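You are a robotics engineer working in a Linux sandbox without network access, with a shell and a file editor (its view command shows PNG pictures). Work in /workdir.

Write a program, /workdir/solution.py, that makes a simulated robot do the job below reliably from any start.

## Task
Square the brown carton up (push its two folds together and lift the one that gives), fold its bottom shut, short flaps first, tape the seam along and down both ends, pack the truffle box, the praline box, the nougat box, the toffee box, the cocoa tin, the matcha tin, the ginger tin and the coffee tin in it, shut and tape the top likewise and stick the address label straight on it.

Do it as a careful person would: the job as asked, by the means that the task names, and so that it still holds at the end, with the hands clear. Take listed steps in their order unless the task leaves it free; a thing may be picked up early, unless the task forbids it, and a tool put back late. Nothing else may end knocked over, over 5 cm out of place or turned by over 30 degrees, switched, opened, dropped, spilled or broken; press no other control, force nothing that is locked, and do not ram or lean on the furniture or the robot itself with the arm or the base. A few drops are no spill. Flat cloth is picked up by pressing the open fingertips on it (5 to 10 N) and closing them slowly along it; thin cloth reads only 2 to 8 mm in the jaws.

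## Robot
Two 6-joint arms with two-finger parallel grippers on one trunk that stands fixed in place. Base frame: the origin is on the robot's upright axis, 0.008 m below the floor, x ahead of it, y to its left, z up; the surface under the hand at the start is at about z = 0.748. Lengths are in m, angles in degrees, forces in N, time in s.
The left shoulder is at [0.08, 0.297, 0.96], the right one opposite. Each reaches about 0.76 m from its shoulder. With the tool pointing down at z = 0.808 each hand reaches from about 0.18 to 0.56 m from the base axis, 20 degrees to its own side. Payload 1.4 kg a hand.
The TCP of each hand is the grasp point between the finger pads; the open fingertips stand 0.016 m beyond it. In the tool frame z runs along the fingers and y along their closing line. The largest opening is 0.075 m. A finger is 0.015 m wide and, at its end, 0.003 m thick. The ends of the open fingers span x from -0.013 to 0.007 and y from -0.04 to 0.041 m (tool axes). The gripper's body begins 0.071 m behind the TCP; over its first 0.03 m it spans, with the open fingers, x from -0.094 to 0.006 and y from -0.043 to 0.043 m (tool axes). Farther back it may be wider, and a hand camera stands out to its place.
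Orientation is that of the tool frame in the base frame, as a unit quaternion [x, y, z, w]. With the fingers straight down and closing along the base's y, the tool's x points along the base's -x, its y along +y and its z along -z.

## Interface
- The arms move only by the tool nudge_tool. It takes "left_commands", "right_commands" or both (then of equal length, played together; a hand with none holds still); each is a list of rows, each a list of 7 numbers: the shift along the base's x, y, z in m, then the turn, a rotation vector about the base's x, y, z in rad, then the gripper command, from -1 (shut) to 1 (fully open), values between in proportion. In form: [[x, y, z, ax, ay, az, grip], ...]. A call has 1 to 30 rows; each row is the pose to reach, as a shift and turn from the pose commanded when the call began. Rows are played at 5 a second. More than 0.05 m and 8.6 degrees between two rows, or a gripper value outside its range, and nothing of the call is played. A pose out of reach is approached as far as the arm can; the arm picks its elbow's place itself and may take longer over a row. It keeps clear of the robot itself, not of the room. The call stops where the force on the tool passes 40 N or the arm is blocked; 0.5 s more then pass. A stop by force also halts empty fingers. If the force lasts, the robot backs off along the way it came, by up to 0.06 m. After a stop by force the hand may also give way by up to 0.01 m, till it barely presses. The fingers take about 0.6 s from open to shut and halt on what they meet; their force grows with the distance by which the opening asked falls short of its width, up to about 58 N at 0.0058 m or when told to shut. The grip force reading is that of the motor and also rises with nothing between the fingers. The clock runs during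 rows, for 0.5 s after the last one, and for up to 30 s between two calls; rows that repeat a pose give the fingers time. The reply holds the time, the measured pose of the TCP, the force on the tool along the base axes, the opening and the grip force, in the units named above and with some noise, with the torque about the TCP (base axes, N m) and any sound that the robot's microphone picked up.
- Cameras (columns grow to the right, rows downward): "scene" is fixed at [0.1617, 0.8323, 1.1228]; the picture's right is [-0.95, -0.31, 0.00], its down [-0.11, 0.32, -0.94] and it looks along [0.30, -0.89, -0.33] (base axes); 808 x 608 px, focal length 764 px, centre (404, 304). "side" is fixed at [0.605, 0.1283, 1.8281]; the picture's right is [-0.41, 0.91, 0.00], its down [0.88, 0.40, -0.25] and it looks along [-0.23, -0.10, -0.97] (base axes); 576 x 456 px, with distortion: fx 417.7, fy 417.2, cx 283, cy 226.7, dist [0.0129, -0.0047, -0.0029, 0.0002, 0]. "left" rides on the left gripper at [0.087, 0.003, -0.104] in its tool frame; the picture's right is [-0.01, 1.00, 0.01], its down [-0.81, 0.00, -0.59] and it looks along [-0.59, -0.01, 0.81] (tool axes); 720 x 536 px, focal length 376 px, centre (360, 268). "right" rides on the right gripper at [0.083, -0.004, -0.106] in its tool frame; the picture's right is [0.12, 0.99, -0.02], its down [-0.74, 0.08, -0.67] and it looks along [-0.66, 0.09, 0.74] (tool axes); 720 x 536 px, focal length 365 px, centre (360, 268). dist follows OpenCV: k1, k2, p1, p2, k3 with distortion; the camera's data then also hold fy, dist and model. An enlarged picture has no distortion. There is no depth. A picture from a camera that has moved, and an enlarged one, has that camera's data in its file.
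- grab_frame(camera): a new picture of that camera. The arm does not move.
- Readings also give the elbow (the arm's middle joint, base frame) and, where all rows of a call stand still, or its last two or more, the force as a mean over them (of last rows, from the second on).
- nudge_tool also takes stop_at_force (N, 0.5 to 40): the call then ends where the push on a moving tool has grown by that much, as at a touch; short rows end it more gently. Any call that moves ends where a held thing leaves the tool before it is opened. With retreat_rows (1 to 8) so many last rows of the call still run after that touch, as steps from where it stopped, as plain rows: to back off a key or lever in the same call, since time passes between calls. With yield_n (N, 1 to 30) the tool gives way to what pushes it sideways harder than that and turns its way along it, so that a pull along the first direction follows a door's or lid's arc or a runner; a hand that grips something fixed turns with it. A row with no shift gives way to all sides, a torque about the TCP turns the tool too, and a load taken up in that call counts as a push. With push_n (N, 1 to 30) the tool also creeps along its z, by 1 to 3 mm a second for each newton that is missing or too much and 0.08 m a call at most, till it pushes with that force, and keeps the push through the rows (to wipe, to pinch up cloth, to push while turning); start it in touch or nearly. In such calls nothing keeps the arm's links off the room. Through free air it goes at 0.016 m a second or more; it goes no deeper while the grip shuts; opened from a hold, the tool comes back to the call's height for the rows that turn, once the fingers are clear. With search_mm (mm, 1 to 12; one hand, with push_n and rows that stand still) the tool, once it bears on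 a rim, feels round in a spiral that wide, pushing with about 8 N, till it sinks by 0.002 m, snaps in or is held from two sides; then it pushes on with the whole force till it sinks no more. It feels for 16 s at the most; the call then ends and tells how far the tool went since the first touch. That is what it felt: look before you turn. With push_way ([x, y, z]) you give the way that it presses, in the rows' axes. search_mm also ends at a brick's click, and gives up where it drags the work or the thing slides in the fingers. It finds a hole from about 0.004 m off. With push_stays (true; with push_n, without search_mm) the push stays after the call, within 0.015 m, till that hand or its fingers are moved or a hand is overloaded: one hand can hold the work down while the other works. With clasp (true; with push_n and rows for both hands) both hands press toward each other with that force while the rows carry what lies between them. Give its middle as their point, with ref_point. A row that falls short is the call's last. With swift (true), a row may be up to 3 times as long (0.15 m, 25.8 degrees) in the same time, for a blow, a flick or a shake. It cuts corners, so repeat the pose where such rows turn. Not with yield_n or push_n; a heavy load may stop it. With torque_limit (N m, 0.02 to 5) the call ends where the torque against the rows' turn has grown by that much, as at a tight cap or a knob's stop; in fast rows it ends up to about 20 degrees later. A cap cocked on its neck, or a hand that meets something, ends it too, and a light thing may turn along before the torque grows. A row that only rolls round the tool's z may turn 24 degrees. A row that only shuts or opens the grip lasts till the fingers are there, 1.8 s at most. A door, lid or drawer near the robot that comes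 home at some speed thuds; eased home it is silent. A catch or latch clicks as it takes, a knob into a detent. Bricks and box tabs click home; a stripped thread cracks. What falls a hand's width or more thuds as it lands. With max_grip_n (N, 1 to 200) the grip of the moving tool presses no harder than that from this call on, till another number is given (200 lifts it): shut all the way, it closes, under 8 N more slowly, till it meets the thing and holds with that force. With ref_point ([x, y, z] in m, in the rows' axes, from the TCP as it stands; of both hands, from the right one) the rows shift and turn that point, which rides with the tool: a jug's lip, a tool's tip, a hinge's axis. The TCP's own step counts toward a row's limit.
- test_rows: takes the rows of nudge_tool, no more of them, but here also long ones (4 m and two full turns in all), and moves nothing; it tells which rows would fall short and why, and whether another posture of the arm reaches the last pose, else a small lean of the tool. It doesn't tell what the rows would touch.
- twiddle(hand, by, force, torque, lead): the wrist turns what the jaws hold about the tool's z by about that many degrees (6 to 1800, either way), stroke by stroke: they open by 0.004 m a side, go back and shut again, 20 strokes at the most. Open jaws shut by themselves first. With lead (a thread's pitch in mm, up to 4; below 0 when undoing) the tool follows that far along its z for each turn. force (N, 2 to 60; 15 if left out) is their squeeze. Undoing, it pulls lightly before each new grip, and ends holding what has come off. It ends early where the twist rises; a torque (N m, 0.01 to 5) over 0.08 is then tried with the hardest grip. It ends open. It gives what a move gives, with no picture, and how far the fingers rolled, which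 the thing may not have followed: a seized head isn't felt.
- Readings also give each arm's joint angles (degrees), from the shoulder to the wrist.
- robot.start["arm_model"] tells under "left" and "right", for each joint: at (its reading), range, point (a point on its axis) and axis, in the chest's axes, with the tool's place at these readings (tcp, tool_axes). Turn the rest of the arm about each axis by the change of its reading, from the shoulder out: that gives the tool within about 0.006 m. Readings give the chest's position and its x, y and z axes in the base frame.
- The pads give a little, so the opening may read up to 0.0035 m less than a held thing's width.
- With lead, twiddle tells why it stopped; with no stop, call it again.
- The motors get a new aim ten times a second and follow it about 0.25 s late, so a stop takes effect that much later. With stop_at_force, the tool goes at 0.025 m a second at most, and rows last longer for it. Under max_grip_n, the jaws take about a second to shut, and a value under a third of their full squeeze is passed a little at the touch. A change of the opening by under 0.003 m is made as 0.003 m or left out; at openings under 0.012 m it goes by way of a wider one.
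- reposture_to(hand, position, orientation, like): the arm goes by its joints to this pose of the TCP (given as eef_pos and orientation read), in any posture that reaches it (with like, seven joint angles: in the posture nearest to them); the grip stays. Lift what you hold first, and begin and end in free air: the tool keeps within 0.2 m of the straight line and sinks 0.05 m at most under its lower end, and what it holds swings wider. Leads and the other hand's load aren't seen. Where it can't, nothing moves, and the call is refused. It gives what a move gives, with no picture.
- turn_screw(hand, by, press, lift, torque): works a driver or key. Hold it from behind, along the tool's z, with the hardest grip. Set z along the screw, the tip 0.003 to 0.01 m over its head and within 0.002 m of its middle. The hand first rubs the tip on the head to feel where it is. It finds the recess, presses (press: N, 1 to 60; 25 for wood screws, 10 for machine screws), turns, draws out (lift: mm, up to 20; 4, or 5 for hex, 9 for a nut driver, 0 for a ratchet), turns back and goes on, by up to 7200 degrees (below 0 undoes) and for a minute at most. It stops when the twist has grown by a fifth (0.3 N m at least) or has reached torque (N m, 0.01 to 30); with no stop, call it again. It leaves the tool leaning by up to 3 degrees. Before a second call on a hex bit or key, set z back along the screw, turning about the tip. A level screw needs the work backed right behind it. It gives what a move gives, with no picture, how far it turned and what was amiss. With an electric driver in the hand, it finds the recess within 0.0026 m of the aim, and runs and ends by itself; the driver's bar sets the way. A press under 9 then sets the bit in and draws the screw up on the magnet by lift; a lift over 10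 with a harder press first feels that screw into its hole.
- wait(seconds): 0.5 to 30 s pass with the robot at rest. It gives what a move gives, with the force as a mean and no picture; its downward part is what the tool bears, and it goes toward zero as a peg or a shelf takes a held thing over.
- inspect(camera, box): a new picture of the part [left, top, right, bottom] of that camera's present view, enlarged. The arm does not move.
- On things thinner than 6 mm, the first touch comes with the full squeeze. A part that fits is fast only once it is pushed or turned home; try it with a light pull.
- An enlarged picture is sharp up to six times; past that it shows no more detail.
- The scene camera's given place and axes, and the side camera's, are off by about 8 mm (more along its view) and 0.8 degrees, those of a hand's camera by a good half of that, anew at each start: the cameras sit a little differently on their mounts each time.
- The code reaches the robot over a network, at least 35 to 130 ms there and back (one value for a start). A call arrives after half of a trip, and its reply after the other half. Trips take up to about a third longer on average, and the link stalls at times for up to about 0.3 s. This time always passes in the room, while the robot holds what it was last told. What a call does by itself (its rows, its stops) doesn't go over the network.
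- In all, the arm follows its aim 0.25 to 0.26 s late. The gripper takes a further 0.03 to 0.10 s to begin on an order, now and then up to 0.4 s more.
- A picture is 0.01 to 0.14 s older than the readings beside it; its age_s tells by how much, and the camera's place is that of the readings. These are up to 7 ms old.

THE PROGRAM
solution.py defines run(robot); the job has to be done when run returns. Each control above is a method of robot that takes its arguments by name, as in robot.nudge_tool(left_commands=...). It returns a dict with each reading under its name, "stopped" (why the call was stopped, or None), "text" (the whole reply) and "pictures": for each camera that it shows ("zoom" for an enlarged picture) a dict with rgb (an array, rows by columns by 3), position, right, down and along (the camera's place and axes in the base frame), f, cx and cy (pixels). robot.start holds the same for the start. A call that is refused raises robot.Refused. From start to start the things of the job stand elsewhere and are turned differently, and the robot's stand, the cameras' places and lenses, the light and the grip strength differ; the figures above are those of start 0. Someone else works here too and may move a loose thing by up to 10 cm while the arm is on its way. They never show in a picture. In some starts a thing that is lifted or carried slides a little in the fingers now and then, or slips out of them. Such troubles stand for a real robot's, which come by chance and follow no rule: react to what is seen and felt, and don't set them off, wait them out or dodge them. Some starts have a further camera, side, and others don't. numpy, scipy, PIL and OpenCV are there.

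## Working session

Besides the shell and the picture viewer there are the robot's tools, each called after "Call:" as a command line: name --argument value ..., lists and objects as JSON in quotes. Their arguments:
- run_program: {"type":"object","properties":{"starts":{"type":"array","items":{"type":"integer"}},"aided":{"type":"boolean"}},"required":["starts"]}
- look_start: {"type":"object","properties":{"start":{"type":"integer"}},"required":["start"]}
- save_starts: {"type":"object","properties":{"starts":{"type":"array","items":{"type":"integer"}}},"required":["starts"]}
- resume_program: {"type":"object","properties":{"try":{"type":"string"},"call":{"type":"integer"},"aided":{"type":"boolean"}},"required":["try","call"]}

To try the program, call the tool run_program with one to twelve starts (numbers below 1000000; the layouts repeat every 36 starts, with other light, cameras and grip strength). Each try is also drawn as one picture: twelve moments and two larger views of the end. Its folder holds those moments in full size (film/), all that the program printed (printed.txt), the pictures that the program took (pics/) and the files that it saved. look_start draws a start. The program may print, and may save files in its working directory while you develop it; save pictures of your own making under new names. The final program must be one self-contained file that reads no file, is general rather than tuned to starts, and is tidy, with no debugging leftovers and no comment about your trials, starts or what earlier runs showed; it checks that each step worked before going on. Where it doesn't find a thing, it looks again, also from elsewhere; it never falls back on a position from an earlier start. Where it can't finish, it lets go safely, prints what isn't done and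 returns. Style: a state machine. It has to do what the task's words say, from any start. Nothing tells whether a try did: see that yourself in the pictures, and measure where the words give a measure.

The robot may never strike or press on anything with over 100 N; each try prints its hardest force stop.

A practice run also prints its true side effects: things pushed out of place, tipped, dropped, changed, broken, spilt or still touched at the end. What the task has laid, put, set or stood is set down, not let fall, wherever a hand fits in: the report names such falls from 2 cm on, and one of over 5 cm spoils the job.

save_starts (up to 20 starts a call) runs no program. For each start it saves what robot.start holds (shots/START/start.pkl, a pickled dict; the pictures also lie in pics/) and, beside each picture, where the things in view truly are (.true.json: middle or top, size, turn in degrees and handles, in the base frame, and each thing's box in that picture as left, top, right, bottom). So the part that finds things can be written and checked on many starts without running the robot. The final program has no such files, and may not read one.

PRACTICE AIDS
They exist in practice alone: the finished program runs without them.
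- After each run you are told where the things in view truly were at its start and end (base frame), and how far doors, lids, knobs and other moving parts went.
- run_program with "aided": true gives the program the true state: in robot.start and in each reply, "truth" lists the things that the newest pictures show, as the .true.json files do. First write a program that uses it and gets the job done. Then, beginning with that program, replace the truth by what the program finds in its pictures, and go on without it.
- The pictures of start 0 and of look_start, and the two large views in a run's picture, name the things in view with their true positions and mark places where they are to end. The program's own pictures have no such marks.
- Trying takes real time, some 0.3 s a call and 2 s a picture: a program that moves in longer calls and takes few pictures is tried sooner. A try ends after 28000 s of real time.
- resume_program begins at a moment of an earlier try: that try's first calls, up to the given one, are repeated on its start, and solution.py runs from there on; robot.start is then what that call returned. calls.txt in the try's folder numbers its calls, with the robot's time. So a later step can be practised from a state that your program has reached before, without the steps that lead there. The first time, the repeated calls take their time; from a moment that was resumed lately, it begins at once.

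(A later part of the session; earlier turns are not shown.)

```bash
cd /workdir; cat src/2_rig.py
```

```text
# ---------------------------------------------------------------- moving the arms

class Trouble(Exception):
    """A step did not work."""


class Aim:
    """A way point: tool pose, the force to exert at a tool point there, and the jaws' opening (None: as before)."""

    def __init__(self, pose, force=(0, 0, 0), opening=None, at=TIP):
        self.pose, self.force, self.opening, self.at = pose, np.array(force, float), opening, at

    def __add__(self, shift):
        return Aim(self.pose + shift, self.force, self.opening, self.at)

    def exerting(self, force=(0, 0, 0), opening=None):
        return Aim(self.pose, force, opening, self.at)

    def within(self, frame):
        return Aim(frame @ self.pose, frame.R @ self.force, self.opening, self.at)

    def toward(self, other, s):
        pose = self.pose.toward(other.pose, s)
        start, end = self.pose @ other.at, other.pose @ other.at
        return Aim(tip_at(start + (end - start) * s, pose.R, other.at), self.force + (other.force - self.force) * s,
                   other.opening, other.at)


class Arm:
    FULL = .075
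    MOST = np.radians([5, 5, 5, 14, 14, 8])

    def __init__(self, name, model, reading):
        self.name, self.model, self.chest = name, model, Pose(reading['chest position'])
        self.chain = self.nominal = Chain(model, self.chest)
        self.side, self.errors = np.sign(self.chain.base[1]), np.zeros(15)
        self.held, self.grip, self.busy, self.adrift = None, None, False, False
        self.read(reading)
        self.opening = self.width
        self.restart()

    def calibrate(self, errors):
        """Take these errors into account: six joint offsets, the base's shift, the camera's shift and turn."""
        q = self.solve(self.aim.pose)[0] + errors[:6] - self.errors[:6]
        self.errors, self.chain = errors, Chain(self.model, self.chest + errors[6:9])
        self.aim = Aim(self.chain.pose(q), self.aim.force, None, self.aim.at)

    def camera(self, read_q, mount, errors=None):
        """Where the hand's camera truly is at these joint readings."""
        errors = self.errors if errors is None else errors
        return self.nominal.pose(read_q + errors[:6]) @ mount @ twist(errors[9:]) + errors[6:9]

    def read(self, reading):
        key = self.name + '_'
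        self.read_pose = Pose(reading[key + 'eef_pos'], Rotation.from_quat(reading[key + 'orientation']).as_matrix())
        self.read_q = self.nominal.solve(self.read_pose)[0]
        self.force = np.array(reading.get(key + 'mean force', reading[key + 'ft_force']))
        self.width, self.squeeze = reading[key + 'gripper_width'], reading[key + 'gripper_force']

    def restart(self):
        """After a stop the arm is told to stay where it is."""
        self.command, self.aim = self.read_pose, Aim(self.pose)
        self.relax()

    def relax(self):
        self.bias, self.shift = np.zeros(6), np.zeros(3)

    @property
    def q(self):
        return self.read_q + self.errors[:6]

    @property
    def pose(self):
        return self.chain.pose(self.q)

    def solve(self, pose):
        return self.chain.solve(pose)

    def reach(self, pose):
        return self.solve(pose)[1]

    def hand(self, opening=None):
        balls = hand_balls(self.width if opening is None else opening)
        return np.vstack([balls, self.held.balls(self.grip.inv())]) if self.held else balls

    def balls(self, Q=None, hand=None):
        """The room that the other arm has to leave to this one."""
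        centres, radii = self.chain.balls(self.q if Q is None else Q, self.hand() if hand is None else hand)
        return centres, radii + .02 * (np.arange(len(radii)) < len(self.chain.link) + len(hand_balls(0)))

    def row(self, aim):
        """The command that brings the soft arm, with its offsets, to an aim."""
        q = self.solve(aim.pose + self.shift)[0]
        forces = [(aim.force, aim.pose @ aim.at)]
        if self.held:
            forces.append((Z * self.held.WEIGHT, aim.pose @ self.grip.inv() @ self.held.BALANCE))
        strain = self.chain.strain(q, forces)
        return self.nominal.pose(np.clip(q + strain + self.bias - self.errors[:6], *(self.chain.limits + (.02, -.02)).T))

    def lag(self):
        """How far the tool's working point is from its aim."""
        return self.aim.pose @ self.aim.at - self.pose @ self.aim.at

    def correct(self):
        """Add to the joints' commands what they fell short by."""
        change = self.solve(self.aim.pose)[0] - self.q
        self.bias = (self.bias + change) / max(np.abs((self.bias + change) / self.MOST).max(), 1)

    def urge(self, shift):
        """Shift the commands from now on, without changing the aims."""
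        self.shift = (self.shift + shift) / max(norm(self.shift + shift) / .04, 1)


class Rig:
    """Both arms and the cameras."""

    def __init__(self, robot, model):
        self.robot, self.heard = robot, []
        self.left, self.right = self.arms = [Arm(name, model[name], robot.start) for name in ('left', 'right')]

    def other(self, arm):
        return self.right if arm is self.left else self.left

    def call(self, name, **arguments):
        try:
            reply = getattr(self.robot, name)(**arguments)
        except self.robot.Refused as refusal:
            raise Trouble(f'{name} was refused: {refusal}')
        self.heard += [line[7:] for line in reply['text'].split('\n') if line.startswith('heard: ')]
        if 'left_eef_pos' in reply:
            for arm in self.arms:
                arm.read(reply)
        return reply

    def play(self, rows, **options):
        """Play rows of aims, equally many for each arm. Returns why it stopped early, or None."""
        lists = {}
        for arm, aims in rows.items():
            lists[arm], opening, least = [], arm.opening, min(arm.reach(arm.pose), 0) - 1
            for aim in aims:
                if arm.reach(aim.pose) < least:
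                    raise Trouble(f'the {arm.name} hand does not reach {np.round(aim.pose.p, 3)}')
                opening = opening if aim.opening is None else aim.opening
                lists[arm].append((arm.row(aim), opening, aim))
        steps = [{arm: (arm.command, arm.opening, arm.aim) for arm in lists}]
        for row in zip(*lists.values()):
            last, row = steps[-1], dict(zip(lists, row))
            n = max(int(max(norm(row[a][0].p - last[a][0].p) / .048, angle(row[a][0].R, last[a][0].R) / 8.3)) for a in row)
            steps += [{a: (last[a][0].toward(row[a][0], (i + 1) / (n + 1)), *row[a][1:]) for a in row} for i in range(n + 1)]
        return self.send(steps[1:], options)

    def send(self, steps, options):
        """Send rows of (command, opening, aim). Card that springs away from open jaws stops a call, but is no reason to end."""
        while steps:
            part, arms = steps[:30], list(steps[0])
            for arm in arms:
                self.anchor(arm)
            commands = {arm.name + '_commands': [
                [*map(float, step[arm][0].p - arm.command.p), *map(float, rotvec(step[arm][0].R @ arm.command.R.T)),
                 float(np.clip(2 * step[arm][1] / Arm.FULL - 1, -1, 1))] for step in part] for arm in arms}
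            reply = self.call('nudge_tool', **commands, **options)
            stopped = reply['stopped'] or ('out of reach' if 'out of reach' in reply['text'] else None)
            loss = re.search(r'row (\d+) \((left|right) hand\): the held thing left', stopped or '')
            part = part[:max(int(loss[1]), 1)] if loss else part
            for arm in arms:
                (arm.command, arm.opening, arm.aim), arm.adrift = part[-1][arm], arm.adrift or bool(stopped)
            if stopped and not (loss and getattr(self, loss[2]).opening > .005):
                for arm in arms:
                    arm.restart()
                return stopped
            steps = steps[len(part):]
        return None

    def anchor(self, arm):
        """After a stop, tell the arm its pose outright, so that the next rows start from a known one."""
        if arm.adrift:
            pose = arm.row(arm.aim)
            with suppress(Trouble):
                reply = self.call('reposture_to', hand=arm.name, position=pose.p.tolist(),
                                  orientation=Rotation.from_matrix(pose.R).as_quat().tolist())
                arm.command, arm.adrift = (arm.read_pose, True) if reply['stopped'] else (pose, False)

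    def go(self, ways, speed=.1, spin=30, hold=0, **options):
        """Move along straight lines through way points (poses or aims), the arms in step."""
        ways = {arm: [w if isinstance(w, Aim) else Aim(w) for w in (way if isinstance(way, list) else [way])]
                for arm, way in ways.items()}
        rows, last = {arm: [] for arm in ways}, {arm: arm.aim for arm in ways}
        for i in range(max(map(len, ways.values()))):
            aims = {arm: way[min(i, len(way) - 1)] for arm, way in ways.items()}
            seconds = max(max(norm(a.pose @ a.at - last[arm].pose @ a.at) / speed, angle(a.pose.R, last[arm].pose.R) / spin,
                              norm(a.force - last[arm].force) / 15) for arm, a in aims.items())
            n = max(1, math.ceil(seconds * 5 - .2))
            for arm, aim in aims.items():
                rows[arm] += [last[arm].toward(aim, (j + 1) / n) for j in range(n)]
            last = aims
        return self.play({arm: row + row[-1:] * hold for arm, row in rows.items()}, **options)

    def jaws(self, arm, opening, hold=2, **options):
        aim = arm.aim
        return self.play({arm: [Aim(aim.pose, aim.force, opening, aim.at)] * (1 + hold)}, **options)

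    def nip(self, arm, bent):
        """Close the jaws by degrees on a sheet that lies aslant between them, and go along as they bend it."""
        closing = ((0, .028), (0, .02), (0, .016), (.2, .016), (.4, .012), (.6, .012), (.75, .008), (.9, .004), *[(1, 0)] * 4)
        self.play({arm: [arm.aim.toward(bent, share).exerting(opening=opening) for share, opening in closing]}, max_grip_n=200)

    def settle(self, *arms, tolerance=.0015, tries=4):
        """Make up for friction and load until the tools are where they are aimed."""
        for attempt in range(tries):
            late = [arm for arm in arms if norm(arm.lag()) > tolerance + attempt * .0008]
            if not late:
                return
            for arm in late:
                arm.correct()
            self.play({arm: [arm.aim] * 2 for arm in late})

    def back_off(self, shifts, speed=.08):
        """Take the force off and shift the hands, toward their bases as far as their reach needs."""
        ways = {}
        for arm, shift in shifts.items():
            inward = unit((arm.chain.base - arm.aim.pose.p) * (1, 1, 0))
            aims = [arm.aim.exerting() + (shift + inward * d) for d in (0, .01, -.01, .02, -.02, .035, .05)]
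            ways[arm] = [arm.aim.exerting(), max(aims, key=lambda aim: min(arm.reach(aim.pose), 2))]
        return self.go(ways, speed)

    def space(self, arm, blocks, opening=None, other=True):
        return Space(arm.chain, arm.hand(opening), blocks, self.other(arm).balls() if other else None)

    def travel(self, goals, blocks, opening=None, margin=.02, shunned=()):
        """Bring the hands to poses by a free way: together where that is clear, else one after the other."""
        ends, openings = {}, opening if isinstance(opening, dict) else dict.fromkeys(goals, opening)
        for arm, pose in goals.items():
            ends[arm], reach = arm.solve(pose)
            if reach < 0:
                raise Trouble(f'the {arm.name} hand does not reach {np.round(pose.p, 3)}')
        rows = None
        if len(goals) == 2:
            spaces = {arm: self.space(arm, blocks, openings.get(arm), False) for arm in goals}
            ways = {arm: spaces[arm].route(arm.q, q, margin, shunned) for arm, q in ends.items()}
            if all(ways.values()):
                rows = {arm: joint_rows(spaces[arm], way) for arm, way in ways.items()}
                n = max(map(len, rows.values()))
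                rows = {arm: np.array(r + r[-1:] * (n - len(r))) for arm, r in rows.items()}
                gaps = gap_between(*(arm.balls(r) for arm, r in rows.items()))
                if gaps.min() < min(.03, gaps[0] - .002, gaps[-1] - .002):
                    rows = None
        if rows:
            return self.follow(rows, openings)
        waiting = list(goals)
        while waiting:
            for arm in waiting:
                space = self.space(arm, blocks, openings.get(arm))
                apart = gap_between(arm.balls(ends[arm]), space.other)[0] > (0 if waiting[1:] else -.035)
                way = space.route(arm.q, ends[arm], margin, shunned) if apart else None
                if way:
                    break
            else:
                raise Trouble(f'no free way for the {arm.name} hand')
            self.follow({arm: joint_rows(space, way)}, openings)
            waiting.remove(arm)

    def follow(self, rows, openings):
        for arm in rows:
            arm.relax()
        pause = 2 * any(openings.get(arm) is not None and openings[arm] < arm.width - .015 for arm in rows)
        stopped = self.play({arm: [Aim(arm.chain.pose(q), opening=openings.get(arm)) for q in [r[0]] * pause + list(r)] for arm, r in rows.items()})
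        ends = {arm: arm.chain.pose(r[-1]) for arm, r in rows.items()}
        if stopped and (stopped != 'out of reach' or any(norm(arm.pose.p - end.p) > .015 for arm, end in ends.items())):
            raise Trouble(f'an arm was stopped on its way: {stopped}')
        for arm, end in ends.items():
            arm.aim = Aim(end)


def joint_rows(space, way):
    """Rows along joint way points, slow at the ends, at corners and where there is little room."""
    parts = [np.linspace(a, b, int(np.abs(b - a).max() / .03) + 2)[1:] for a, b in zip(way, way[1:])]
    Q = np.vstack([way[0], *parts])
    poses, pace = [space.chain.pose(q) for q in Q], np.interp(space.gaps(Q), (.01, .03), (.35, 1))
    lengths = [max(norm(u.p - v.p) / .04, angle(u.R, v.R) / 8, np.abs(a - b).max() / .15) + 1e-6 for u, v, a, b in zip(poses, poses[1:], Q, Q[1:])]
    pace[np.cumsum([0, *map(len, parts)])] = .3
    far = np.cumsum([0, *lengths])
    pace = (pace + .4 * np.abs(far - far[:, None])).min(1)
    times = np.cumsum([0, *(lengths / pace[1:])])
    return list(np.transpose([np.interp(np.linspace(0, times[-1], int(times[-1]) + 2)[1:], times, joint) for joint in Q.T]))
```

```bash
cd /workdir; cat src/6_plans.py
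```

```text
# ---------------------------------------------------------------- choosing how a hand does a step

def attitudes(step, steepest=90):
    """Tool axes that point down or lean up to so far, with every roll."""
    return np.array([rot(heading(toward), lean) @ DOWN @ rot(Z, roll) for lean in range(0, steepest + 1, step)
                     for toward in np.linspace(0, 360, max(1, round(360 / step * sin(lean))), endpoint=False)
                     for roll in range(0, 360, step)])


DOWN, NOWHERE = frame(-Z, -X), np.zeros((0, 4))
ATTITUDES = attitudes(15)
PAD = vec(-.003, 0, .006)
FINGER_TIP = np.array([(x, y, .016) for x in (-.013, .007) for y in (-.0023, .0023)])


def touch(point, R, way, force=0):
    """The shut fingertips bear on a point, with the corner or edge that is foremost along a way."""
    ahead = FINGER_TIP @ (way @ R)
    at = FINGER_TIP[ahead > ahead.max() - 1e-4].mean(0)
    return Aim(tip_at(point, R, at), way * force, None, at)


def ease(gap):
    """1 for a gap that is ample, 0 for one that is too tight."""
    return np.minimum(gap / .015 + .3, 1)


class Step:
    """One hand's way through a step. Its merit is 1 at best, and 0 or less where it can't be done."""

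    def __init__(self, merit=-1., arm=None, aims=(), hand=None):
        self.merit, self.arm, self.aims, self.hand = merit, arm, aims, hand

    @cached_property
    def balls(self):
        return self.arm.balls(np.array([self.arm.solve(aim.pose)[0] for aim in self.aims]), self.hand)

    @property
    def swept(self):
        """Centres and radii of all the room that the arm needs on the way."""
        centres, radii = self.balls
        return centres.reshape(1, -1, 3), np.tile(radii, len(centres))


class Plan:
    """All the ways (a cost and aims each) in which a hand could do a step, in a frame that is placed later."""

    def __init__(self, ways, opening=0, near=(), load=None):
        costs, self.ways = zip(*ways)
        self.P, self.R = (np.array([[getattr(aim.pose, part) for aim in way] for way in self.ways]) for part in 'pR')
        self.hand, self.near = hand_balls(opening), near
        room = np.ones(len(costs))
        for block in near:
            centres = self.P[:, :, None] + self.hand[:, :3] @ self.R.swapaxes(2, 3)
            room = np.minimum(room, ease((block.distance(centres) - self.hand[:, 3])[..., 8:].min((1, 2))))
        self.kept = np.flatnonzero(room > 0)
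        self.P, self.R, self.room, self.worth = (k[self.kept] for k in (self.P, self.R, room, np.exp(-np.array(costs))))
        self.hand = self.hand if load is None else np.vstack([self.hand, load])

    def best(self, arm, frames, blocks, other=None, least=0.):
        """The best way for an arm, with the plan's frame in one place or in one for each aim."""
        frames = frames if isinstance(frames, list) else [frames] * self.P.shape[1]
        p, R = np.array([f.p for f in frames]), np.array([f.R for f in frames])
        Q, margin = arm.chain.solve_all(((R @ self.P[..., None])[..., 0] + p).reshape(-1, 3), (R @ self.R).reshape(-1, 3, 3))
        Q, bound = Q.reshape(-1, len(frames), 6), np.minimum(margin.reshape(-1, len(frames)).min(1) / 16, self.room)
        order, space, chosen = np.argsort(-bound * self.worth), Space(arm.chain, self.hand, blocks, other), None
        for start in range(0, len(order), 12):
            some = order[start:start + 12]
            if bound[some[0]] * self.worth[some[0]] <= least:
                break
            gaps = space.gaps(Q[some].reshape(-1, 6)).reshape(len(some), -1).min(1)
            centres, radii = arm.chain.balls(Q[some].reshape(-1, 6), NOWHERE)
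            centres = (centres.reshape(len(some), len(frames), -1, 3) - p[:, None]) @ R
            for block in self.near:
                gaps = np.minimum(gaps, (block.distance(centres) - radii).min((1, 2)))
            merits = np.minimum(bound[some], ease(gaps)) * self.worth[some]
            if merits.max() > least:
                least, chosen = float(merits.max()), self.ways[self.kept[some[merits.argmax()]]]
        return Step(least, arm, [aim.within(f) for aim, f in zip(chosen, frames)], self.hand) if chosen else Step()


def finest(steps):
    return max(steps, key=lambda step: step.merit)


def pick_best(choices, merit, enough=1.):
    """Of (worth, choice) pairs, the choice for which worth times merit(choice, least) is most, or None."""
    best, chosen = 0, None
    for worth, choice in sorted(choices, key=lambda pair: -pair[0]):
        if worth * enough <= best * 1.05:
            break
        value = worth * min(merit(choice, best / worth), enough)
        if value > best:
            best, chosen = value, choice
    return chosen


# ---------------------------------------------------------------- the ways of each step

OPENING = ((9, 18), (18, 15), (30, 9), (45, 6), (60, 4), (75, 3), (90, 2.5))
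BENDING = (90, 100, 110, 120, 130, 138)


@cache
def squaring_plan(side, off, start):
    """The frame lies on the table under the left fold, x toward the right one.

    The aims: over the table, beside the fold, at it, through the corner angles of OPENING, then those of BENDING.
    The left fingertips bear on the lower board of their fold, the right fingers' flank on the upper board of theirs.
    """
    angles = [start] + [max(a, start) for a, _ in OPENING]

    def way(turn, tilt):
        def tip(x, z, lean, force, down=0):
            return touch(vec(x, off, z), rot(X, tilt) @ rot(Y, -side * lean) @ frame(-Z, turn * Y), -Z).exerting((side * force, 0, -down))

        forces = np.interp(angles, *zip(*OPENING))
        if side > 0:
            opening = [tip(-BOARD * sin(a), .001, np.interp(a, (30, 75), (24, 34)), force, force / 6) for a, force in zip(angles, forces)]
            bending = [tip(-.007, .05, 40, 0)] + [tip(-.006, .05, 58, a / 35) for a in BENDING]
        else:
            opening = [tip(LONG + .001 + SHORT * cos(a) + BOARD * sin(a), max(SHORT * sin(a) - .004 - a / 9000, .003), 7, force)
                       for a, force in zip(angles, forces)]
            bending = [tip(LONG + (.007 - .05 * cos(a)) / sin(a) + .14 * cos(a), .14 * sin(a), 24, a / 35) for a in (90, *BENDING)]
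        beside = opening[0].exerting() + -X * side * .016
        return [beside + Z * .02, beside, *opening, *bending]

    return Plan((abs(tilt) / 25, way(turn, tilt)) for turn in (1, -1) for tilt in range(-30, 31, 10))


@cache
def sliding_plan(side, across, corner, lying, closed, *folds):
    """The frame lies on the table under the carton's middle.

    The shut fingertips bear on one end of a lying carton, from the table. The open jaws come astride a corner of a standing one.
    """
    carton = Carton(Pose(), corner, closed, dict(zip(ENDS + SIDES, folds))).placed(vec(0, 0, 0), 0, lying)
    if lying:
        opening, inward, point = 0, X * side, vec(-side * (LONG / 2 + BOARD) - cos(corner) * SHORT / 2, 0, .001)
        force = inward * 7 - Z * (2.5 if side > 0 else .5)
    else:
        opening, inward, point = .04, unit(vec(side, -across, 0)), vec(-side * (LONG / 2 + BOARD), across * (SHORT / 2 + BOARD), 0)
        force, point = unit(point) * (-10 if closed else -6), point + Z * (carton.depth - .03)

    def way(turn, tilt, lean):
        beside = np.cross(Z, inward)
        R = rot(inward, tilt) @ rot(beside, -lean) @ frame(-Z, turn * (beside if lying else inward))
        aim = touch(point + inward * opening / 2 * cos(tilt), R, -Z if lying else inward)
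        near = aim.exerting(force * Z)
        return [aim + (Z * .023 - inward * (.025 + opening / 4)), near + inward * -.015, near + inward * .004] + [aim.exerting(force)] * 5

    tilts = range(-30, 31, 10) if lying else range(-50, 51, 10)
    return Plan(((abs(tilt) / (40 if lying else 160) + lean / 200, way(turn, tilt, lean))
                 for turn, tilt, lean in product((1, -1), tilts, range(25, 66, 10))), opening, carton.blocks())


@cache
def pinch_plan(side, corner, leads):
    """In the carton's frame: the jaws come over a flap's free edge, then hold it, bent outward by each of the leads."""
    carton = Carton(corner=corner)
    hinge, half = carton.hinge(side)

    def way(turn, slant, off, share):
        poses = [hinge @ Pose((BOARD / 2, off, .057), rot(Y, lead * share) @ rot(X, slant) @ frame(-Z, turn * Y)) for lead in leads]
        return [Aim(pose) for pose in [poses[0].back(.05 / cos(slant) ** .5), *poses]]

    ways = ((abs(slant) / 400 + abs(off) * 3 + abs(share - 1) / 5, way(turn, slant, off, share)) for turn, slant, off, share in product(
        (1, -1), range(-60, 61, 12), np.linspace(-.4, .4, 5) * half, (.5, 1, 1.4) if any(leads) else (1,)))
    return Plan(ways, .04, carton.blocks([side]) + [Block(hinge @ Pose((BOARD / 2, 0, .03)), (0, half, .03))])


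@cache
def edge_plan(side, start=0):
    """In the carton's frame: the fingertips lie across a flap's free edge and press it down along its arc."""
    carton = Carton(folds=dict.fromkeys(ENDS, 95 * (side in SIDES)) | {'front': 45 * (side == 'back')})
    hinge, half = carton.hinge(side)
    force, lowest = (9, -.045) if side in ENDS else (13, .003)
    arc = [(rot(Y, -a) @ vec(BOARD * min(.5 + a / 60, 1), 0, FLAP) + X * .008 * (a / 52) ** 2, np.interp(a, (25, 52), (force, 4)))
           for a in [start] + [a for a in (6, 13, 22, 32, 42, 52) if a > start + 4]]
    points = [(arc[0][0] + Z * .014, 0), *arc, *((vec(-.056, 0, z), 4) for z in np.linspace(.03, lowest, 5 if side in ENDS else 3))]
    ways = ((abs(lean) / 300 + abs(off) * 2 + abs(skew) / 120,
             [Aim(tip_at(p + vec(.005 * (turn < 0), off, 0), rot(Z, skew) @ rot(X, lean) @ frame(-Z, turn * X)), -Z * f).within(hinge)
              for p, f in points])
            for turn, lean, skew, off in product((1, -1)[:1 + (side in SIDES)], range(-40, 41, 10), range(-30, 31, 15), np.linspace(-.5, .5, 5) * half))
    return Plan(ways, 0, carton.blocks([side]))


@cache
def keeping_plan(end, side):
    """In the carton's frame: the fingertips come between the long flaps and keep a short one down while one of those closes."""
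    carton = Carton(folds=dict.fromkeys(ENDS, 90))
    sweep = [Block(carton.flap(side, fold) @ Pose(Z * FLAP / 2), (BOARD, LONG / 2, FLAP / 2)) for fold in (20, 40)]
    sign, ways = vec(1 if end == 'right' else -1, 1 if side == 'front' else -1, 1), []
    for R, x, y in product(ATTITUDES, (.047, .065, .08), (0, .025, .045)):
        aim = touch(sign * (x, y, -.004), R, -Z, 1)
        ways.append((.3 * (1 + R[2, 2]), [aim.exerting() + (Z * .03 - R[:, 2] * (.02, 0, .02)), aim]))
    return Plan(ways, 0, carton.blocks(ENDS) + sweep)


@cache
def squeeze_plan(side):
    """In the carton's frame: the open jaws come down astride an end wall and its bent flap, and close on both."""
    carton = Carton(folds=dict.fromkeys(ENDS, 70))
    points = ((-.012, .05, 0), (-.012, 0, 3), (-.012, -.03, 3), (-.003, -.03, 0))

    def way(turn, lean, tilt, off):
        R = rot(X, lean) @ rot(Y, tilt) @ frame(-Z, turn * Y)
        return [Aim(tip_at(vec(x, off, z), R), -Z * f).within(carton.hinge(side)[0]) for x, z, f in points]

    return Plan(((abs(k[1]) / 200 + abs(k[2]) / 70 + abs(k[3]) * 2, way(*k)) for k in product(
        (1, -1), range(-40, 41, 10), (-10, 0, 10), (-.04, -.02, 0, .02, .04))), Arm.FULL, carton.blocks([side]))


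@cache
def shutting_plan():
    """In the carton's frame: the open hand comes down astride the seam's left end and holds both long flaps shut."""
    def way(lean):
        R = rot(Y, lean) @ DOWN
        return [touch(vec(-.08, 0, BOARD + z), R, -Z).exerting(-Z * force, opening) for z, force, opening in (
            (.075, 0, .075), (.04, 2, .075), (.02, 6, .075), (.01, 8, .06), (0, 10, .05), (0, 14, .05))]

    return Plan(((abs(lean + 10) / 200, way(lean)) for lean in range(-50, 31, 10)), Arm.FULL, Carton(folds=SHUT).blocks(SIDES))


SHUT = dict.fromkeys(ENDS + SIDES, 90)
STEADY = ((-.04, .06), (0, .06), (.04, .06))


@cache
def dab_plan(*points):
    """In the carton's frame: the shut fingertips come down on one of these points of its top, not so flat that they dig in."""
    return Plan(((.7 * (1 + R[2, 2]) + abs(R[2, 0]) * .2 + max(abs(R[2, 1]) - .62, 0) * 8, [touch(vec(*p, BOARD), R, -Z)])
                 for p in points for R in attitudes(15, 60)), 0, Carton(folds=SHUT).blocks())


def gun_grip(reverse):
    """The tool on the gun's handle; reversed, its camera is on the side of the roll."""
    return Pose((-.045 if reverse else -.065, -.0175, .026), frame(sin(20) * X - cos(20) * Z, X if reverse else -X))


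@cache
def gun_plan(reverse):
    return Plan([(0, [Aim(gun_grip(reverse) + Z * .06), Aim(gun_grip(reverse))])], .045)


@cache
def nudging_plan(far):
    """In the gun's frame: the fingertips come down behind the roll and push it ahead."""
    return Plan((1 + R[2, 2] + abs(R[0, 0]) / 4, [touch(vec(x, .016, z), R, X) for x, z in ((-.035, .08), (-.035, .03), (far - .018, .03))])
                for R in attitudes(15, 30) if R[0, 2] > .1 and abs(R[0, 0]) < .5)


def rolling(grip, x, z, pitch, force=(0, 0, 0)):
    """In the carton's frame: the gun's roller on the line of the seam, the gun pitched about it."""
    R = rot(Y, pitch + 90) @ rot(X, 90)
    return Aim(tip_at(vec(x, 0, z), R, Gun.ROLLER) @ grip, force, None, grip.inv() @ Gun.ROLLER)


AT_WALL, ON_TOP, TAB = LONG / 2 + BOARD + Gun.ROLLER_RADIUS, BOARD + Gun.ROLLER_RADIUS, .058
TAPING = ((AT_WALL + .03, -.053, 10), (AT_WALL, -.053, 10), (AT_WALL, .01, 10), (.06, ON_TOP, 0), (0, ON_TOP, -10),
          (-.05, ON_TOP, -25), (-.1, ON_TOP, -52), (-AT_WALL, .005, -55), (-AT_WALL, -.06, -55), (-AT_WALL - .03, -.06, -34))


@cache
def taping_plan(first=0):
    grip = gun_grip(True)
    return Plan([(0, [rolling(grip, *k) for k in TAPING[first:]])], .02, load=Gun('').balls(grip.inv()))


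PIVOT = vec(0, -.0575, -.0225)


@cache
def pivot_plan(side):
    """The frame lies amid the two fingertips that hold the carton by its end walls."""
    wall = -X * side * (LONG / 2 + BOARD)
    ways = ((.4 - min(abs(R[0, 0]), .3) - .1 * R[0, 2] * side, [touch(wall, R, X * side)] * 7) for R in ATTITUDES if R[0, 2] * side > .3)
    return Plan(ways, 0, [Block(Pose(), (LONG / 2 + BOARD, .2, .2))])


OFF_MIDDLE = .005


def good_grip(tilt, short=0.):
    """The tool on a good, tilted about the jaws' closing line."""
    return tip_at(vec(-short, 0, Good.HEIGHT - np.interp(tilt, (20, 30), (.007, .011))), rot(Y, -tilt) @ DOWN, PAD)


@cache
def dragging_plan():
    """The frame lies amid a good's top, x away from the arm: the shut fingers hook over its far rim and draw it nearer."""
    return Plan((tilt / 25 + abs(roll) / 150, [touch(vec(x, 0, z), rot(Y, -tilt) @ DOWN @ rot(Z, roll), -Z, force)
                                               for x, z, force in ((.028, .02, 0), (.032, -.003, 4), (-.005, -.003, 4))])
                for tilt, roll in product(range(45, 70, 3), range(-90, 91, 15)))


@cache
def picking_plan(square, tilt, short=0., askew=False):
    """In a good's frame: from above to the grip. A box is taken by its faces, unless that may be askew."""
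    grip = good_grip(tilt, short)
    yaws = range(0, 360, 90 if square and not askew else 10)
    return Plan(((square * abs(wrap(yaw, 90)) / 25, [Aim(pose).within(flat((0, 0, 0), yaw)) for pose in (grip.back(.02) + Z * .035, grip)])
                 for yaw in yaws), .066)


@cache
def righting_plan():
    """In a lying good's frame: the jaws take it aslant, from the side of its lid, so that they can stand it up."""
    grips = [Good.ON_SIDE @ good_grip(tilt, .006) @ tip_at(PAD, rot(Z, roll), PAD) for tilt, roll in ((50, 0), (40, 180))]
    return Plan(((0, [Aim(grip.back(.02) + Z * .04), Aim(grip)]) for grip in grips), .066)


@cache
def packing_plan(tilt, x, y, z, square):
    """In the carton's frame: a good goes down between the flaps in five aims, swung clear of its neighbour, then to its place.

    Then the hand rises off it. By a box it comes down again on the side of the carton's middle, and pushes it to the wall.
    """
    def way(yaw, cant, entry):
        def aim(across, high, lean, swing=0):
            return Aim(tip_at(vec(x + .1 * sin(swing), across, z + high) + grip @ TIP, rot(Y, -swing) @ rot(X, lean) @ grip.R))

        grip, out = flat((0, 0, 0), yaw) @ good_grip(tilt, OFF_MIDDLE), np.sign(y)
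        first, last = vec(y / 2 + entry / 1200, FLAP + .02 - z, entry), vec(y, 0, cant + 200 * y * square)
        push = [aim(out * far, high, cant + 200 * out * far) for far, high in ((-.018, .034), (-.018, .004), (.036, .004)) if square]
        down = [aim(*(last + (first - last) * share), 5 * (x > 0)) for share in (1, .75, .5, .25, .11)]
        return [*down, aim(*last), aim(y, .034, last[2]), *push]

    yaws = (0, 180) if square else (-20, -10, 0, 10, 20, 160, 170, 180, 190, 200)
    return Plan(((abs(cant) / 30 + abs(entry) / 200 + abs(wrap(yaw, 180)) / 100, way(yaw, cant, entry)) for yaw, cant, entry in product(
        yaws, (-4, 0, 4) if square else (-8, -4, 0, 4, 8), range(-30, 31, 10))), .056, Carton(closed=True).blocks())


def label_grip(skew, turn, dip=0):
    """The tool on the label's free end, in the label's frame. The jaws come askew, and bend that end squarely up."""
    return Pose((-.038, 0, 0), rot(Y, dip)) @ tip_at(-X * .008 * abs(sin(skew)), frame(heading(skew), turn * heading(skew + 90)))


@cache
def label_plan(skew, turn, laying):
    """In the label's frame. To take it, the jaws come before its free end, onto it, up with it as they close, and off.

    To lay it, its far end touches first and the jaws come down on an arc about that. The last three aims draw them away.
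    """
    def way(dip):
        arc = [.085 * vec(1 - cos(a), 0, sin(a)) for a in np.linspace(dip + 10, dip / 3, 5)]
        shifts = (arc[0] + Z * .015, *arc, *(arc[-1] + vec(*k) for k in ((-.012, 0, 0), (-.025, 0, .01), (-.025, 0, .04)))) if laying else (
            -X * .035, X * 0, .021 * vec(1 - cos(dip), 0, sin(dip)), Z * .03, vec(-.01, 0, .05), vec(-.04, 0, .08))
        return [Aim(label_grip(skew, turn, dip) + shift) for shift in shifts]

    return Plan(((dip / 120, way(dip)) for dip in range(12, 73 if laying else 61, 4)), .012 if laying else .03)
```

```bash
cd /workdir; cat src/7_cell.py; cat src/5_carton.py
```

```text
# ---------------------------------------------------------------- knowing where things are

TABLE_ABOUT = .745


def check(condition, trouble):
    if not condition:
        raise Trouble(trouble)


def spread(Q, first, count):
    """So many postures that differ most from each other, in a short order."""
    chosen = [first]
    for _ in range(count):
        chosen.append(Q[np.min([np.linalg.norm((Q - q) * (1, 1, 1, 1, 1.3, .6), axis=1) for q in chosen], 0).argmax()])
    order = [chosen.pop(0)]
    while chosen:
        order.append(chosen.pop(int(np.argmin([np.abs(q - order[-1]).max() for q in chosen]))))
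    return order[1:]


def raised(arm, yaw, lean=0, out=.27, z=1.):
    """A pose well above the table, at a bearing from the arm's base."""
    return Pose(vec(*arm.chain.base[:2], z) + heading(yaw) * out, rot(Z, yaw) @ rot(Y, -lean) @ DOWN)


class Cell(Rig):
    """The robot, with what it has seen of the things around it."""

    def __init__(self, robot):
        super().__init__(robot, robot.start['arm_model'])
        self.goods, self.gun, self.feeder, self.card = all_goods(), Gun('tape gun'), Feeder('label feeder'), Card('card')
        self.table, self.carton, self.likely, self.unknown = None, None, [], []
        self.views, self.scene_error, self.doubts = [], Pose(), 0
        self.mounts = {arm: View(robot.start['pictures'][arm.name], [], arm).mount for arm in self.arms}

    def loose(self):
        """The things that stand on the table and may be put elsewhere."""
        things = [good for good in self.goods if not good.packed] + [self.gun]
        return [thing for thing in things if thing.pose and thing not in (self.left.held, self.right.held)]

    def fixed(self):
        return [block for thing in (self.table, self.feeder, self.card) if thing.pose for block in thing.blocks()]

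    def blocks(self, *without):
        things = [thing for thing in self.loose() + [self.carton] if thing not in without]
        return self.fixed() + self.unknown + [block for thing in things for block in thing.blocks()]

    def look(self, arm=None):
        """A new picture from a hand's camera, or from the scene camera."""
        camera = arm.name if arm else 'scene'
        view = View(self.call('grab_frame', camera=camera)['pictures'][camera], self.arms, arm)
        if not arm:
            view.pose = view.given @ self.scene_error
        return view

    def viewpoints(self, arm, target, distances, blocks, steep=.5):
        """Postures in which the hand's camera sees a point over its fingers."""
        mount = self.mounts[arm]
        sight = mount.R @ unit(vec(0, -.25, 1))
        R = ATTITUDES[(ATTITUDES @ sight)[:, 2] < -steep]
        P = np.vstack([target - R @ (mount.p + sight * distance) for distance in distances])
        Q, margin = arm.chain.solve_all(P, np.tile(R, (len(distances), 1, 1)))
        Q = Q[margin > 10]
        Q = Q[self.space(arm, blocks, Arm.FULL, bool(self.other(arm).held)).gaps(Q) > .018] if len(Q) else Q
        check(len(Q), f'the {arm.name} hand finds no place to look from')
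        return Q

    def aim_camera(self, arm, target, cost):
        """Bring a hand to the posture of least cost from which it sees a point."""
        self.move(arm, arm.chain.pose(min(self.viewpoints(arm, target, (.22, .3), self.blocks()), key=cost)), Arm.FULL)

    def overview(self):
        """Pictures of the whole table."""
        views, low = [], [Block(Pose((.6, 0, TABLE_ABOUT)), (.45, .9, .11))]
        for how in [(yaw, 0, .3, 1.) for yaw in (35, 0, -35)] + [(yaw, 15, .32, 1.08) for yaw in (-30, -5, 25)]:
            self.travel({arm: raised(arm, *how) for arm in self.arms}, low, Arm.FULL)
            views += [self.look(arm) for arm in self.arms]
        return views + [self.look()], low

    def calibrate(self):
        """Find the flat carton, look at it from many postures and work out the errors of arms and cameras from that."""
        views, low = self.overview()
        brown, sheet = votes(views, BROWN, TABLE_ABOUT), oblong(-1, 1, -1, 1) * (LONG + SHORT, WALL + 2 * FLAP) / 2
        place, yaw, score = seek([(brown, filled(sheet * .95), 1), (brown, border(sheet * 1.12), -.5)], range(-150, -29, 3))
        check(score > .5, 'the flat carton is not in sight')
        low += [Block(Pose((place[0] + .37, 0, .9)), (.2, .6, .17)), Block(Pose((.5, place[1] * .7, 1)), (.5, .015, .5))]
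        tours = [spread(self.viewpoints(arm, place + vec(0, arm.side * .06, TABLE_ABOUT), (.26, .31, .36), low, .55), arm.q, 8)
                 for arm in self.arms]
        for postures in zip(*tours):
            self.travel({arm: arm.chain.pose(q) for arm, q in zip(self.arms, postures)}, low[:2])
            views += [self.look(arm) for arm in self.arms]

        def cameras(x):
            errors = dict(zip(self.arms, x[4:34].reshape(2, -1)))
            return [v.arm.camera(v.read_q, v.mount, errors[v.arm]) if v.arm else v.given @ twist(x[34:]) for v in views]

        flat_carton, doubt = Carton(corner=2), np.r_[np.radians([1, .7, .7, 2, 2, 3]), np.repeat([.007, .004, .007], 3)]
        fit = Fit(lambda x: flat_carton.placed(x[:3], x[3], True).solids(), np.r_[place[:2], TABLE_ABOUT, yaw, np.zeros(36)],
                  np.r_[.03, .03, .015, 5, doubt, doubt, .006, .006, [.012] * 4], views, (45, 30, 18, 10, 6, 4, 3), 16, cameras)
        check(fit.share > .5, 'the pictures of the flat carton do not agree')
        for arm, errors in zip(self.arms, fit.x[4:34].reshape(2, -1)):
            arm.calibrate(errors)
        for view, pose in zip(views, cameras(fit.x)):
            view.pose = pose
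        self.scene_error, self.carton = twist(fit.x[34:]), flat_carton.placed(fit.x[:3], fit.x[3], True)
        self.table = Table(views, fit.x[2])
        return views

    def in_sight(self, views, height):
        """The cells of the table over which two pictures show this height."""
        points = CELLS + Z * (self.table.z + height)
        return (self.table.inside(CELLS) > -.03) & (sum(view.shows(points, view.project(points)) for view in views) > min(len(views) - 1, 1))

    def find(self, thing, views, allowed=True):
        """Seek a thing on the table. A good is sought where nothing else stands."""
        allowed = allowed & (self.table.inside(CELLS) > -.03)
        if isinstance(thing, Good):
            allowed &= self.in_sight(views, .02)
            for block in [block for other in self.loose() if other.name != thing.name for block in other.blocks()]:
                allowed &= block.distance(CELLS + Z * (self.table.z + .02)) > .012
        return thing.find(views, self.table.z, allowed)

    def tour(self, arm, target):
        """Pictures of a point from four sides."""
        for q in spread(self.viewpoints(arm, target, (.32, .4), self.blocks()), arm.q, 4):
            self.move(arm, arm.chain.pose(q), Arm.FULL)
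            yield self.look(arm)

    def review_goods(self):
        """Look the goods over, and follow those that have got elsewhere."""
        goods, self.unknown = [thing for thing in self.loose() if thing is not self.gun], []
        views = [*self.tour(self.left, np.mean([good.pose.p for good in goods], 0)), self.look()] if goods else []
        for good in goods:
            trial, near = copy(good), np.linalg.norm((CELLS - good.pose.p)[..., :2], axis=2) < .14
            if (trial.refine(views, good.pose) or self.find(trial, views, near)) and norm(trial.pose.p - good.pose.p) > .01:
                good.pose, good.lying = trial.pose, trial.lying

    def search(self, thing, arm, around):
        """Look for a thing from several sides, around a point and then on toward the carton."""
        views = []
        for target in np.linspace(around, self.carton.foot, 3, endpoint=False):
            for view in self.tour(arm, target):
                views += [view] if views else [view, self.look()]
                if len(views) > 2 and self.find(thing, views):
                    return
            thing.upset = True
        raise Trouble(f'the {thing.name} is not to be found')

    def relocate(self, thing, arm, guess):
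        """Measure a thing from a hand, and search for it if it is not near a guess. Tells whether it was."""
        thing.pose = guess
        there = thing.refine([self.look(arm)], guess)
        if not there:
            self.search(thing, arm, guess.p)
        return there

    def confirm(self, thing, arm):
        """Measure a thing from the hand that is about to take it. Returns how it lies against where it was thought to."""
        thought = thing.pose
        check(self.relocate(thing, arm, thought), f'the {thing.name} was not where it had been')
        check(norm(thing.pose.p - thought.p) < .015 and angle(thing.pose.R, thought.R) < 12, f'the {thing.name} has shifted')
        return thing.pose @ thought.inv()

    def fit_carton(self, views, guess, handicap=0.):
        """How well the pictures bear out a carton near a guess (over 1 where they do), that carton and the cameras' places."""
        def carton(x):
            return guess.changed(None, x[4], **dict(zip(guess.folds, x[5:]))).placed(x[:3], x[3], guess.lying)

        fit = Fit(lambda x: carton(x).solids(), [*guess.middle[:2], self.table.z, guess.pose.yaw, guess.corner, *guess.folds.values()],
                  [.02, .02, .002, 8, .01 if guess.closed else 12, 6, 6, 6, 6], views, (36, 24, 16, 10, 6, 4, 3))
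        return fit.overlap(BROWN) + .4 * fit.share - handicap, carton(fit.x), fit.cameras

    def seek_carton(self, views):
        """Guesses of the carton anywhere on the table, standing or lying."""
        carton, guesses = self.carton, []
        for lying, corner in ((False, 90), (True, 90)) if carton.closed else ((False, 80), (True, 75), (True, 35), (True, 3)):
            model = carton.changed(None, corner).placed(vec(0, 0, 0), 0, lying)
            high = model.points().max(0)
            brown, outline = votes(views, BROWN, self.table.z + high[2] * .6), oblong(-1, 1, -1, 1) * high[:2]
            probes, allowed = [(brown, filled(outline * .85), 1), (brown, border(outline * 1.2), -.5)], self.in_sight(views, high[2] * .6)
            for yaws in np.arange(-180, 0, 6).reshape(5 if corner > 45 else 3, -1):
                place, yaw, _ = seek(probes, yaws, allowed)
                guesses.append(model.placed(place + Z * self.table.z, carton.pose.yaw + wrap(yaw - carton.pose.yaw, 180), lying))
        return guesses

    def see_carton(self, *others):
        """Look at the carton from both sides and measure it, beginning at the thought state and at other likely ones."""
        carton, arms = self.carton, [arm for arm in self.arms if not arm.held]
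        for outward, enough in ((-5, 1.04), (20, 1), (5, .97)):
            target, halos, goals = carton.points().mean(0), [guess.halo() for guess in (carton, *others)], {}
            blocks = self.blocks() + halos[:1] + [Block(Pose((.5, np.clip(target[1], -.08, .08), 1)), (.5, .03, .5))]
            for arm in arms:
                Q, usual = self.viewpoints(arm, target, (.36, .42), blocks), arm.solve(raised(arm, arm.side * outward, 20, .3, 1.1))[0]
                goals[arm] = arm.chain.pose(Q[np.linalg.norm((Q - usual) * (2, 1, 1, 1, 1, .5), axis=1).argmin()])
            self.travel(goals, self.blocks(), Arm.FULL, shunned=halos)
            *_, scene = views = [self.look(arm) for arm in arms] + [self.look()]
            scene.doubt = scene.doubt * (1 + len(arms))
            fits = [self.fit_carton(views, guess) for guess in dict.fromkeys((self.carton, carton, *others))]
            if max(fit[0] for fit in fits) < 1.13:
                fits += [self.fit_carton(views, guess) for guess in self.seek_carton(views)]
                fits.append(self.fit_carton(views, max(fits, key=lambda fit: fit[0])[1]))
            for side in carton.folds:
                low, high = np.percentile([guess.folds[side] for guess in (self.carton, *others)], (0, 100))
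                if high - low > 10:
                    best = max(fits, key=lambda fit: fit[0])[1]
                    fits += [self.fit_carton(views, best.changed(**{side: fold}), .04) for fold in np.arange(low, min(high - 5, 65), 14)]
            quality, carton, cameras = max(fits, key=lambda fit: fit[0])
            if quality > enough:
                self.carton, self.views, self.scene_error = carton, views, scene.given.inv() @ cameras[scene]
                scene.pose = cameras[scene]
                return carton
        raise Trouble('the carton is not to be made out')

    def confirm_carton(self, hand=None, within=.016):
        """With the hands where they are, make sure that the carton has stayed in its place. Returns it as one of them sees it.

        A difference that comes again after a new measurement lies with the cameras, so more is allowed then.
        """
        views = {arm: self.look(arm) for arm in (*self.arms, None) if not arm or arm.held is not self.gun}
        quality, carton, cameras = self.fit_carton(list(views.values()), self.carton)
        if quality < .95 - .07 * self.doubts or np.abs(carton.points() - self.carton.points())[:, :2].max() > within + .006 * self.doubts:
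            self.doubts += 1
            raise Trouble('the carton has shifted')
        self.doubts, carton = 0, carton.changed(views[hand].pose @ cameras[views[hand]].inv() @ carton.pose)
        return carton.placed(vec(*carton.foot[:2], self.table.z), carton.pose.yaw, carton.lying)

    def move(self, arm, pose, opening=None, swept=None):
        """Bring one hand to a pose. The other one makes way if it is idle."""
        other, goals = self.other(arm), {arm: pose}
        swept = swept or arm.balls(arm.solve(pose)[0], arm.hand(opening))
        if not other.busy and gap_between(swept, other.balls())[0] < .02:
            goals[other] = raised(other, other.side * 35)
        self.travel(goals, self.blocks(), {arm: opening})

    def approach(self, *steps, opening=None):
        """Bring hands to where their steps begin."""
        if len(steps) == 1:
            self.move(steps[0].arm, steps[0].aims[0].pose, opening, steps[0].swept)
        else:
            self.travel({step.arm: step.aims[0].pose for step in steps}, self.blocks(), opening)
        self.settle(*(step.arm for step in steps))


# ---------------------------------------------------------------- the carton

LONG, SHORT, WALL, FLAP, BOARD, SLOT = .23, .16, .101, .08, .0035, .0043
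ENDS, SIDES = ('right', 'left'), ('front', 'back')


class Carton:
    """The carton. Its frame lies amid the hinges of the open end, z out of that end, x toward the right wall."""

    def __init__(self, pose=Pose(), corner=90, closed=False, folds=None):
        self.pose, self.corner, self.closed = pose, corner, closed
        self.folds = dict.fromkeys(ENDS + SIDES, 0) | (folds or {})
        self.depth = WALL + (BOARD if closed else FLAP)

    def changed(self, pose=None, corner=None, **folds):
        return Carton(pose or self.pose, corner or self.corner, self.closed, self.folds | folds)

    def placed(self, foot, yaw, lying=False):
        """On the table with the middle of its walls over a point: open end up, or lying on its front wall."""
        if not lying:
            return self.changed(flat(foot + Z * self.depth, yaw))
        R = rot(Z, yaw) @ rot(X, 90)
        return self.changed(Pose(foot + Z * (BOARD + SHORT / 2 * sin(self.corner)) + R[:, 2] * WALL / 2, R))

    def facing(self, yaw):
        """The same standing carton, with its walls named so that its frame is turned about this far."""
        if abs(wrap(self.pose.yaw - yaw)) < 90:
            return self
        return self.changed(self.pose @ flat((0, 0, 0), 180), **dict(zip(ENDS[::-1] + SIDES[::-1], self.folds.values())))

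    @property
    def lying(self):
        return self.pose.R[2, 2] < .7

    @property
    def middle(self):
        return self.pose @ vec(0, 0, -WALL / 2)

    @property
    def foot(self):
        return vec(*self.middle[:2], self.points()[:, 2].min())

    def points(self):
        """Points all over the room that it takes."""
        u, v, w = np.mgrid[-.5:.5:8j, -.5:.5:6j, -self.depth:FLAP * cos(min(self.folds.values())):8j].reshape(3, -1)
        return self.pose @ np.column_stack([u * (LONG + 2 * BOARD) + v * SHORT * cos(self.corner),
                                            v * (SHORT * sin(self.corner) + 2 * BOARD), w])

    def hinge(self, side):
        """Frame on the middle of a flap's hinge, x out of the wall, and half the hinge's length."""
        across, sign = heading(self.corner), 1 if side in ('right', 'back') else -1
        if side in SIDES:
            return self.pose @ flat(sign * across * SHORT / 2, sign * 90), LONG / 2
        return self.pose @ flat(vec(sign * LONG / 2, 0, -BOARD), self.corner - sign * 90), SHORT / 2

    def flap(self, side, fold):
        """Frame on the middle of the hinge: z toward the flap's free edge, x out of its outer face."""
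        return self.hinge(side)[0] @ Pose(R=rot(Y, -fold))

    def blocks(self, without=()):
        blocks = []
        for side, fold in self.folds.items():
            hinge, half = self.hinge(side)
            blocks.append(Block(hinge @ Pose((BOARD / 2, 0, -self.depth / 2)), (BOARD / 2, half, self.depth / 2)))
            if side not in without:
                blocks.append(Block(self.flap(side, fold) @ Pose((BOARD / 2, 0, FLAP / 2)), (BOARD / 2, half, FLAP / 2)))
        return blocks

    def halo(self):
        """The room that it may take if it has been pushed a little."""
        base = flat(self.foot, self.pose.yaw)
        return Block(base, np.abs(base.inv() @ self.points()).max(0) + (.025, .025, 0))

    def solids(self):
        solids = []
        for side, fold in self.folds.items():
            hinge, half = self.hinge(side)
            height, sheet = WALL - 2 * BOARD * (side in ENDS), oblong(0, BOARD, SLOT - half, half - SLOT)
            far = hinge @ Pose((0, 0, -height), rot(X, 180) @ rot(Y, -90 * self.closed))
            solids += [Solid(hinge, oblong(0, BOARD, -half, half), -height, 0, BROWN),
                       Solid(hinge @ Pose(R=rot(Y, -fold)), sheet, 0, FLAP, BROWN, fold < 75),
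                       Solid(far, sheet, 0, FLAP, BROWN, not self.closed)]
        return solids
```

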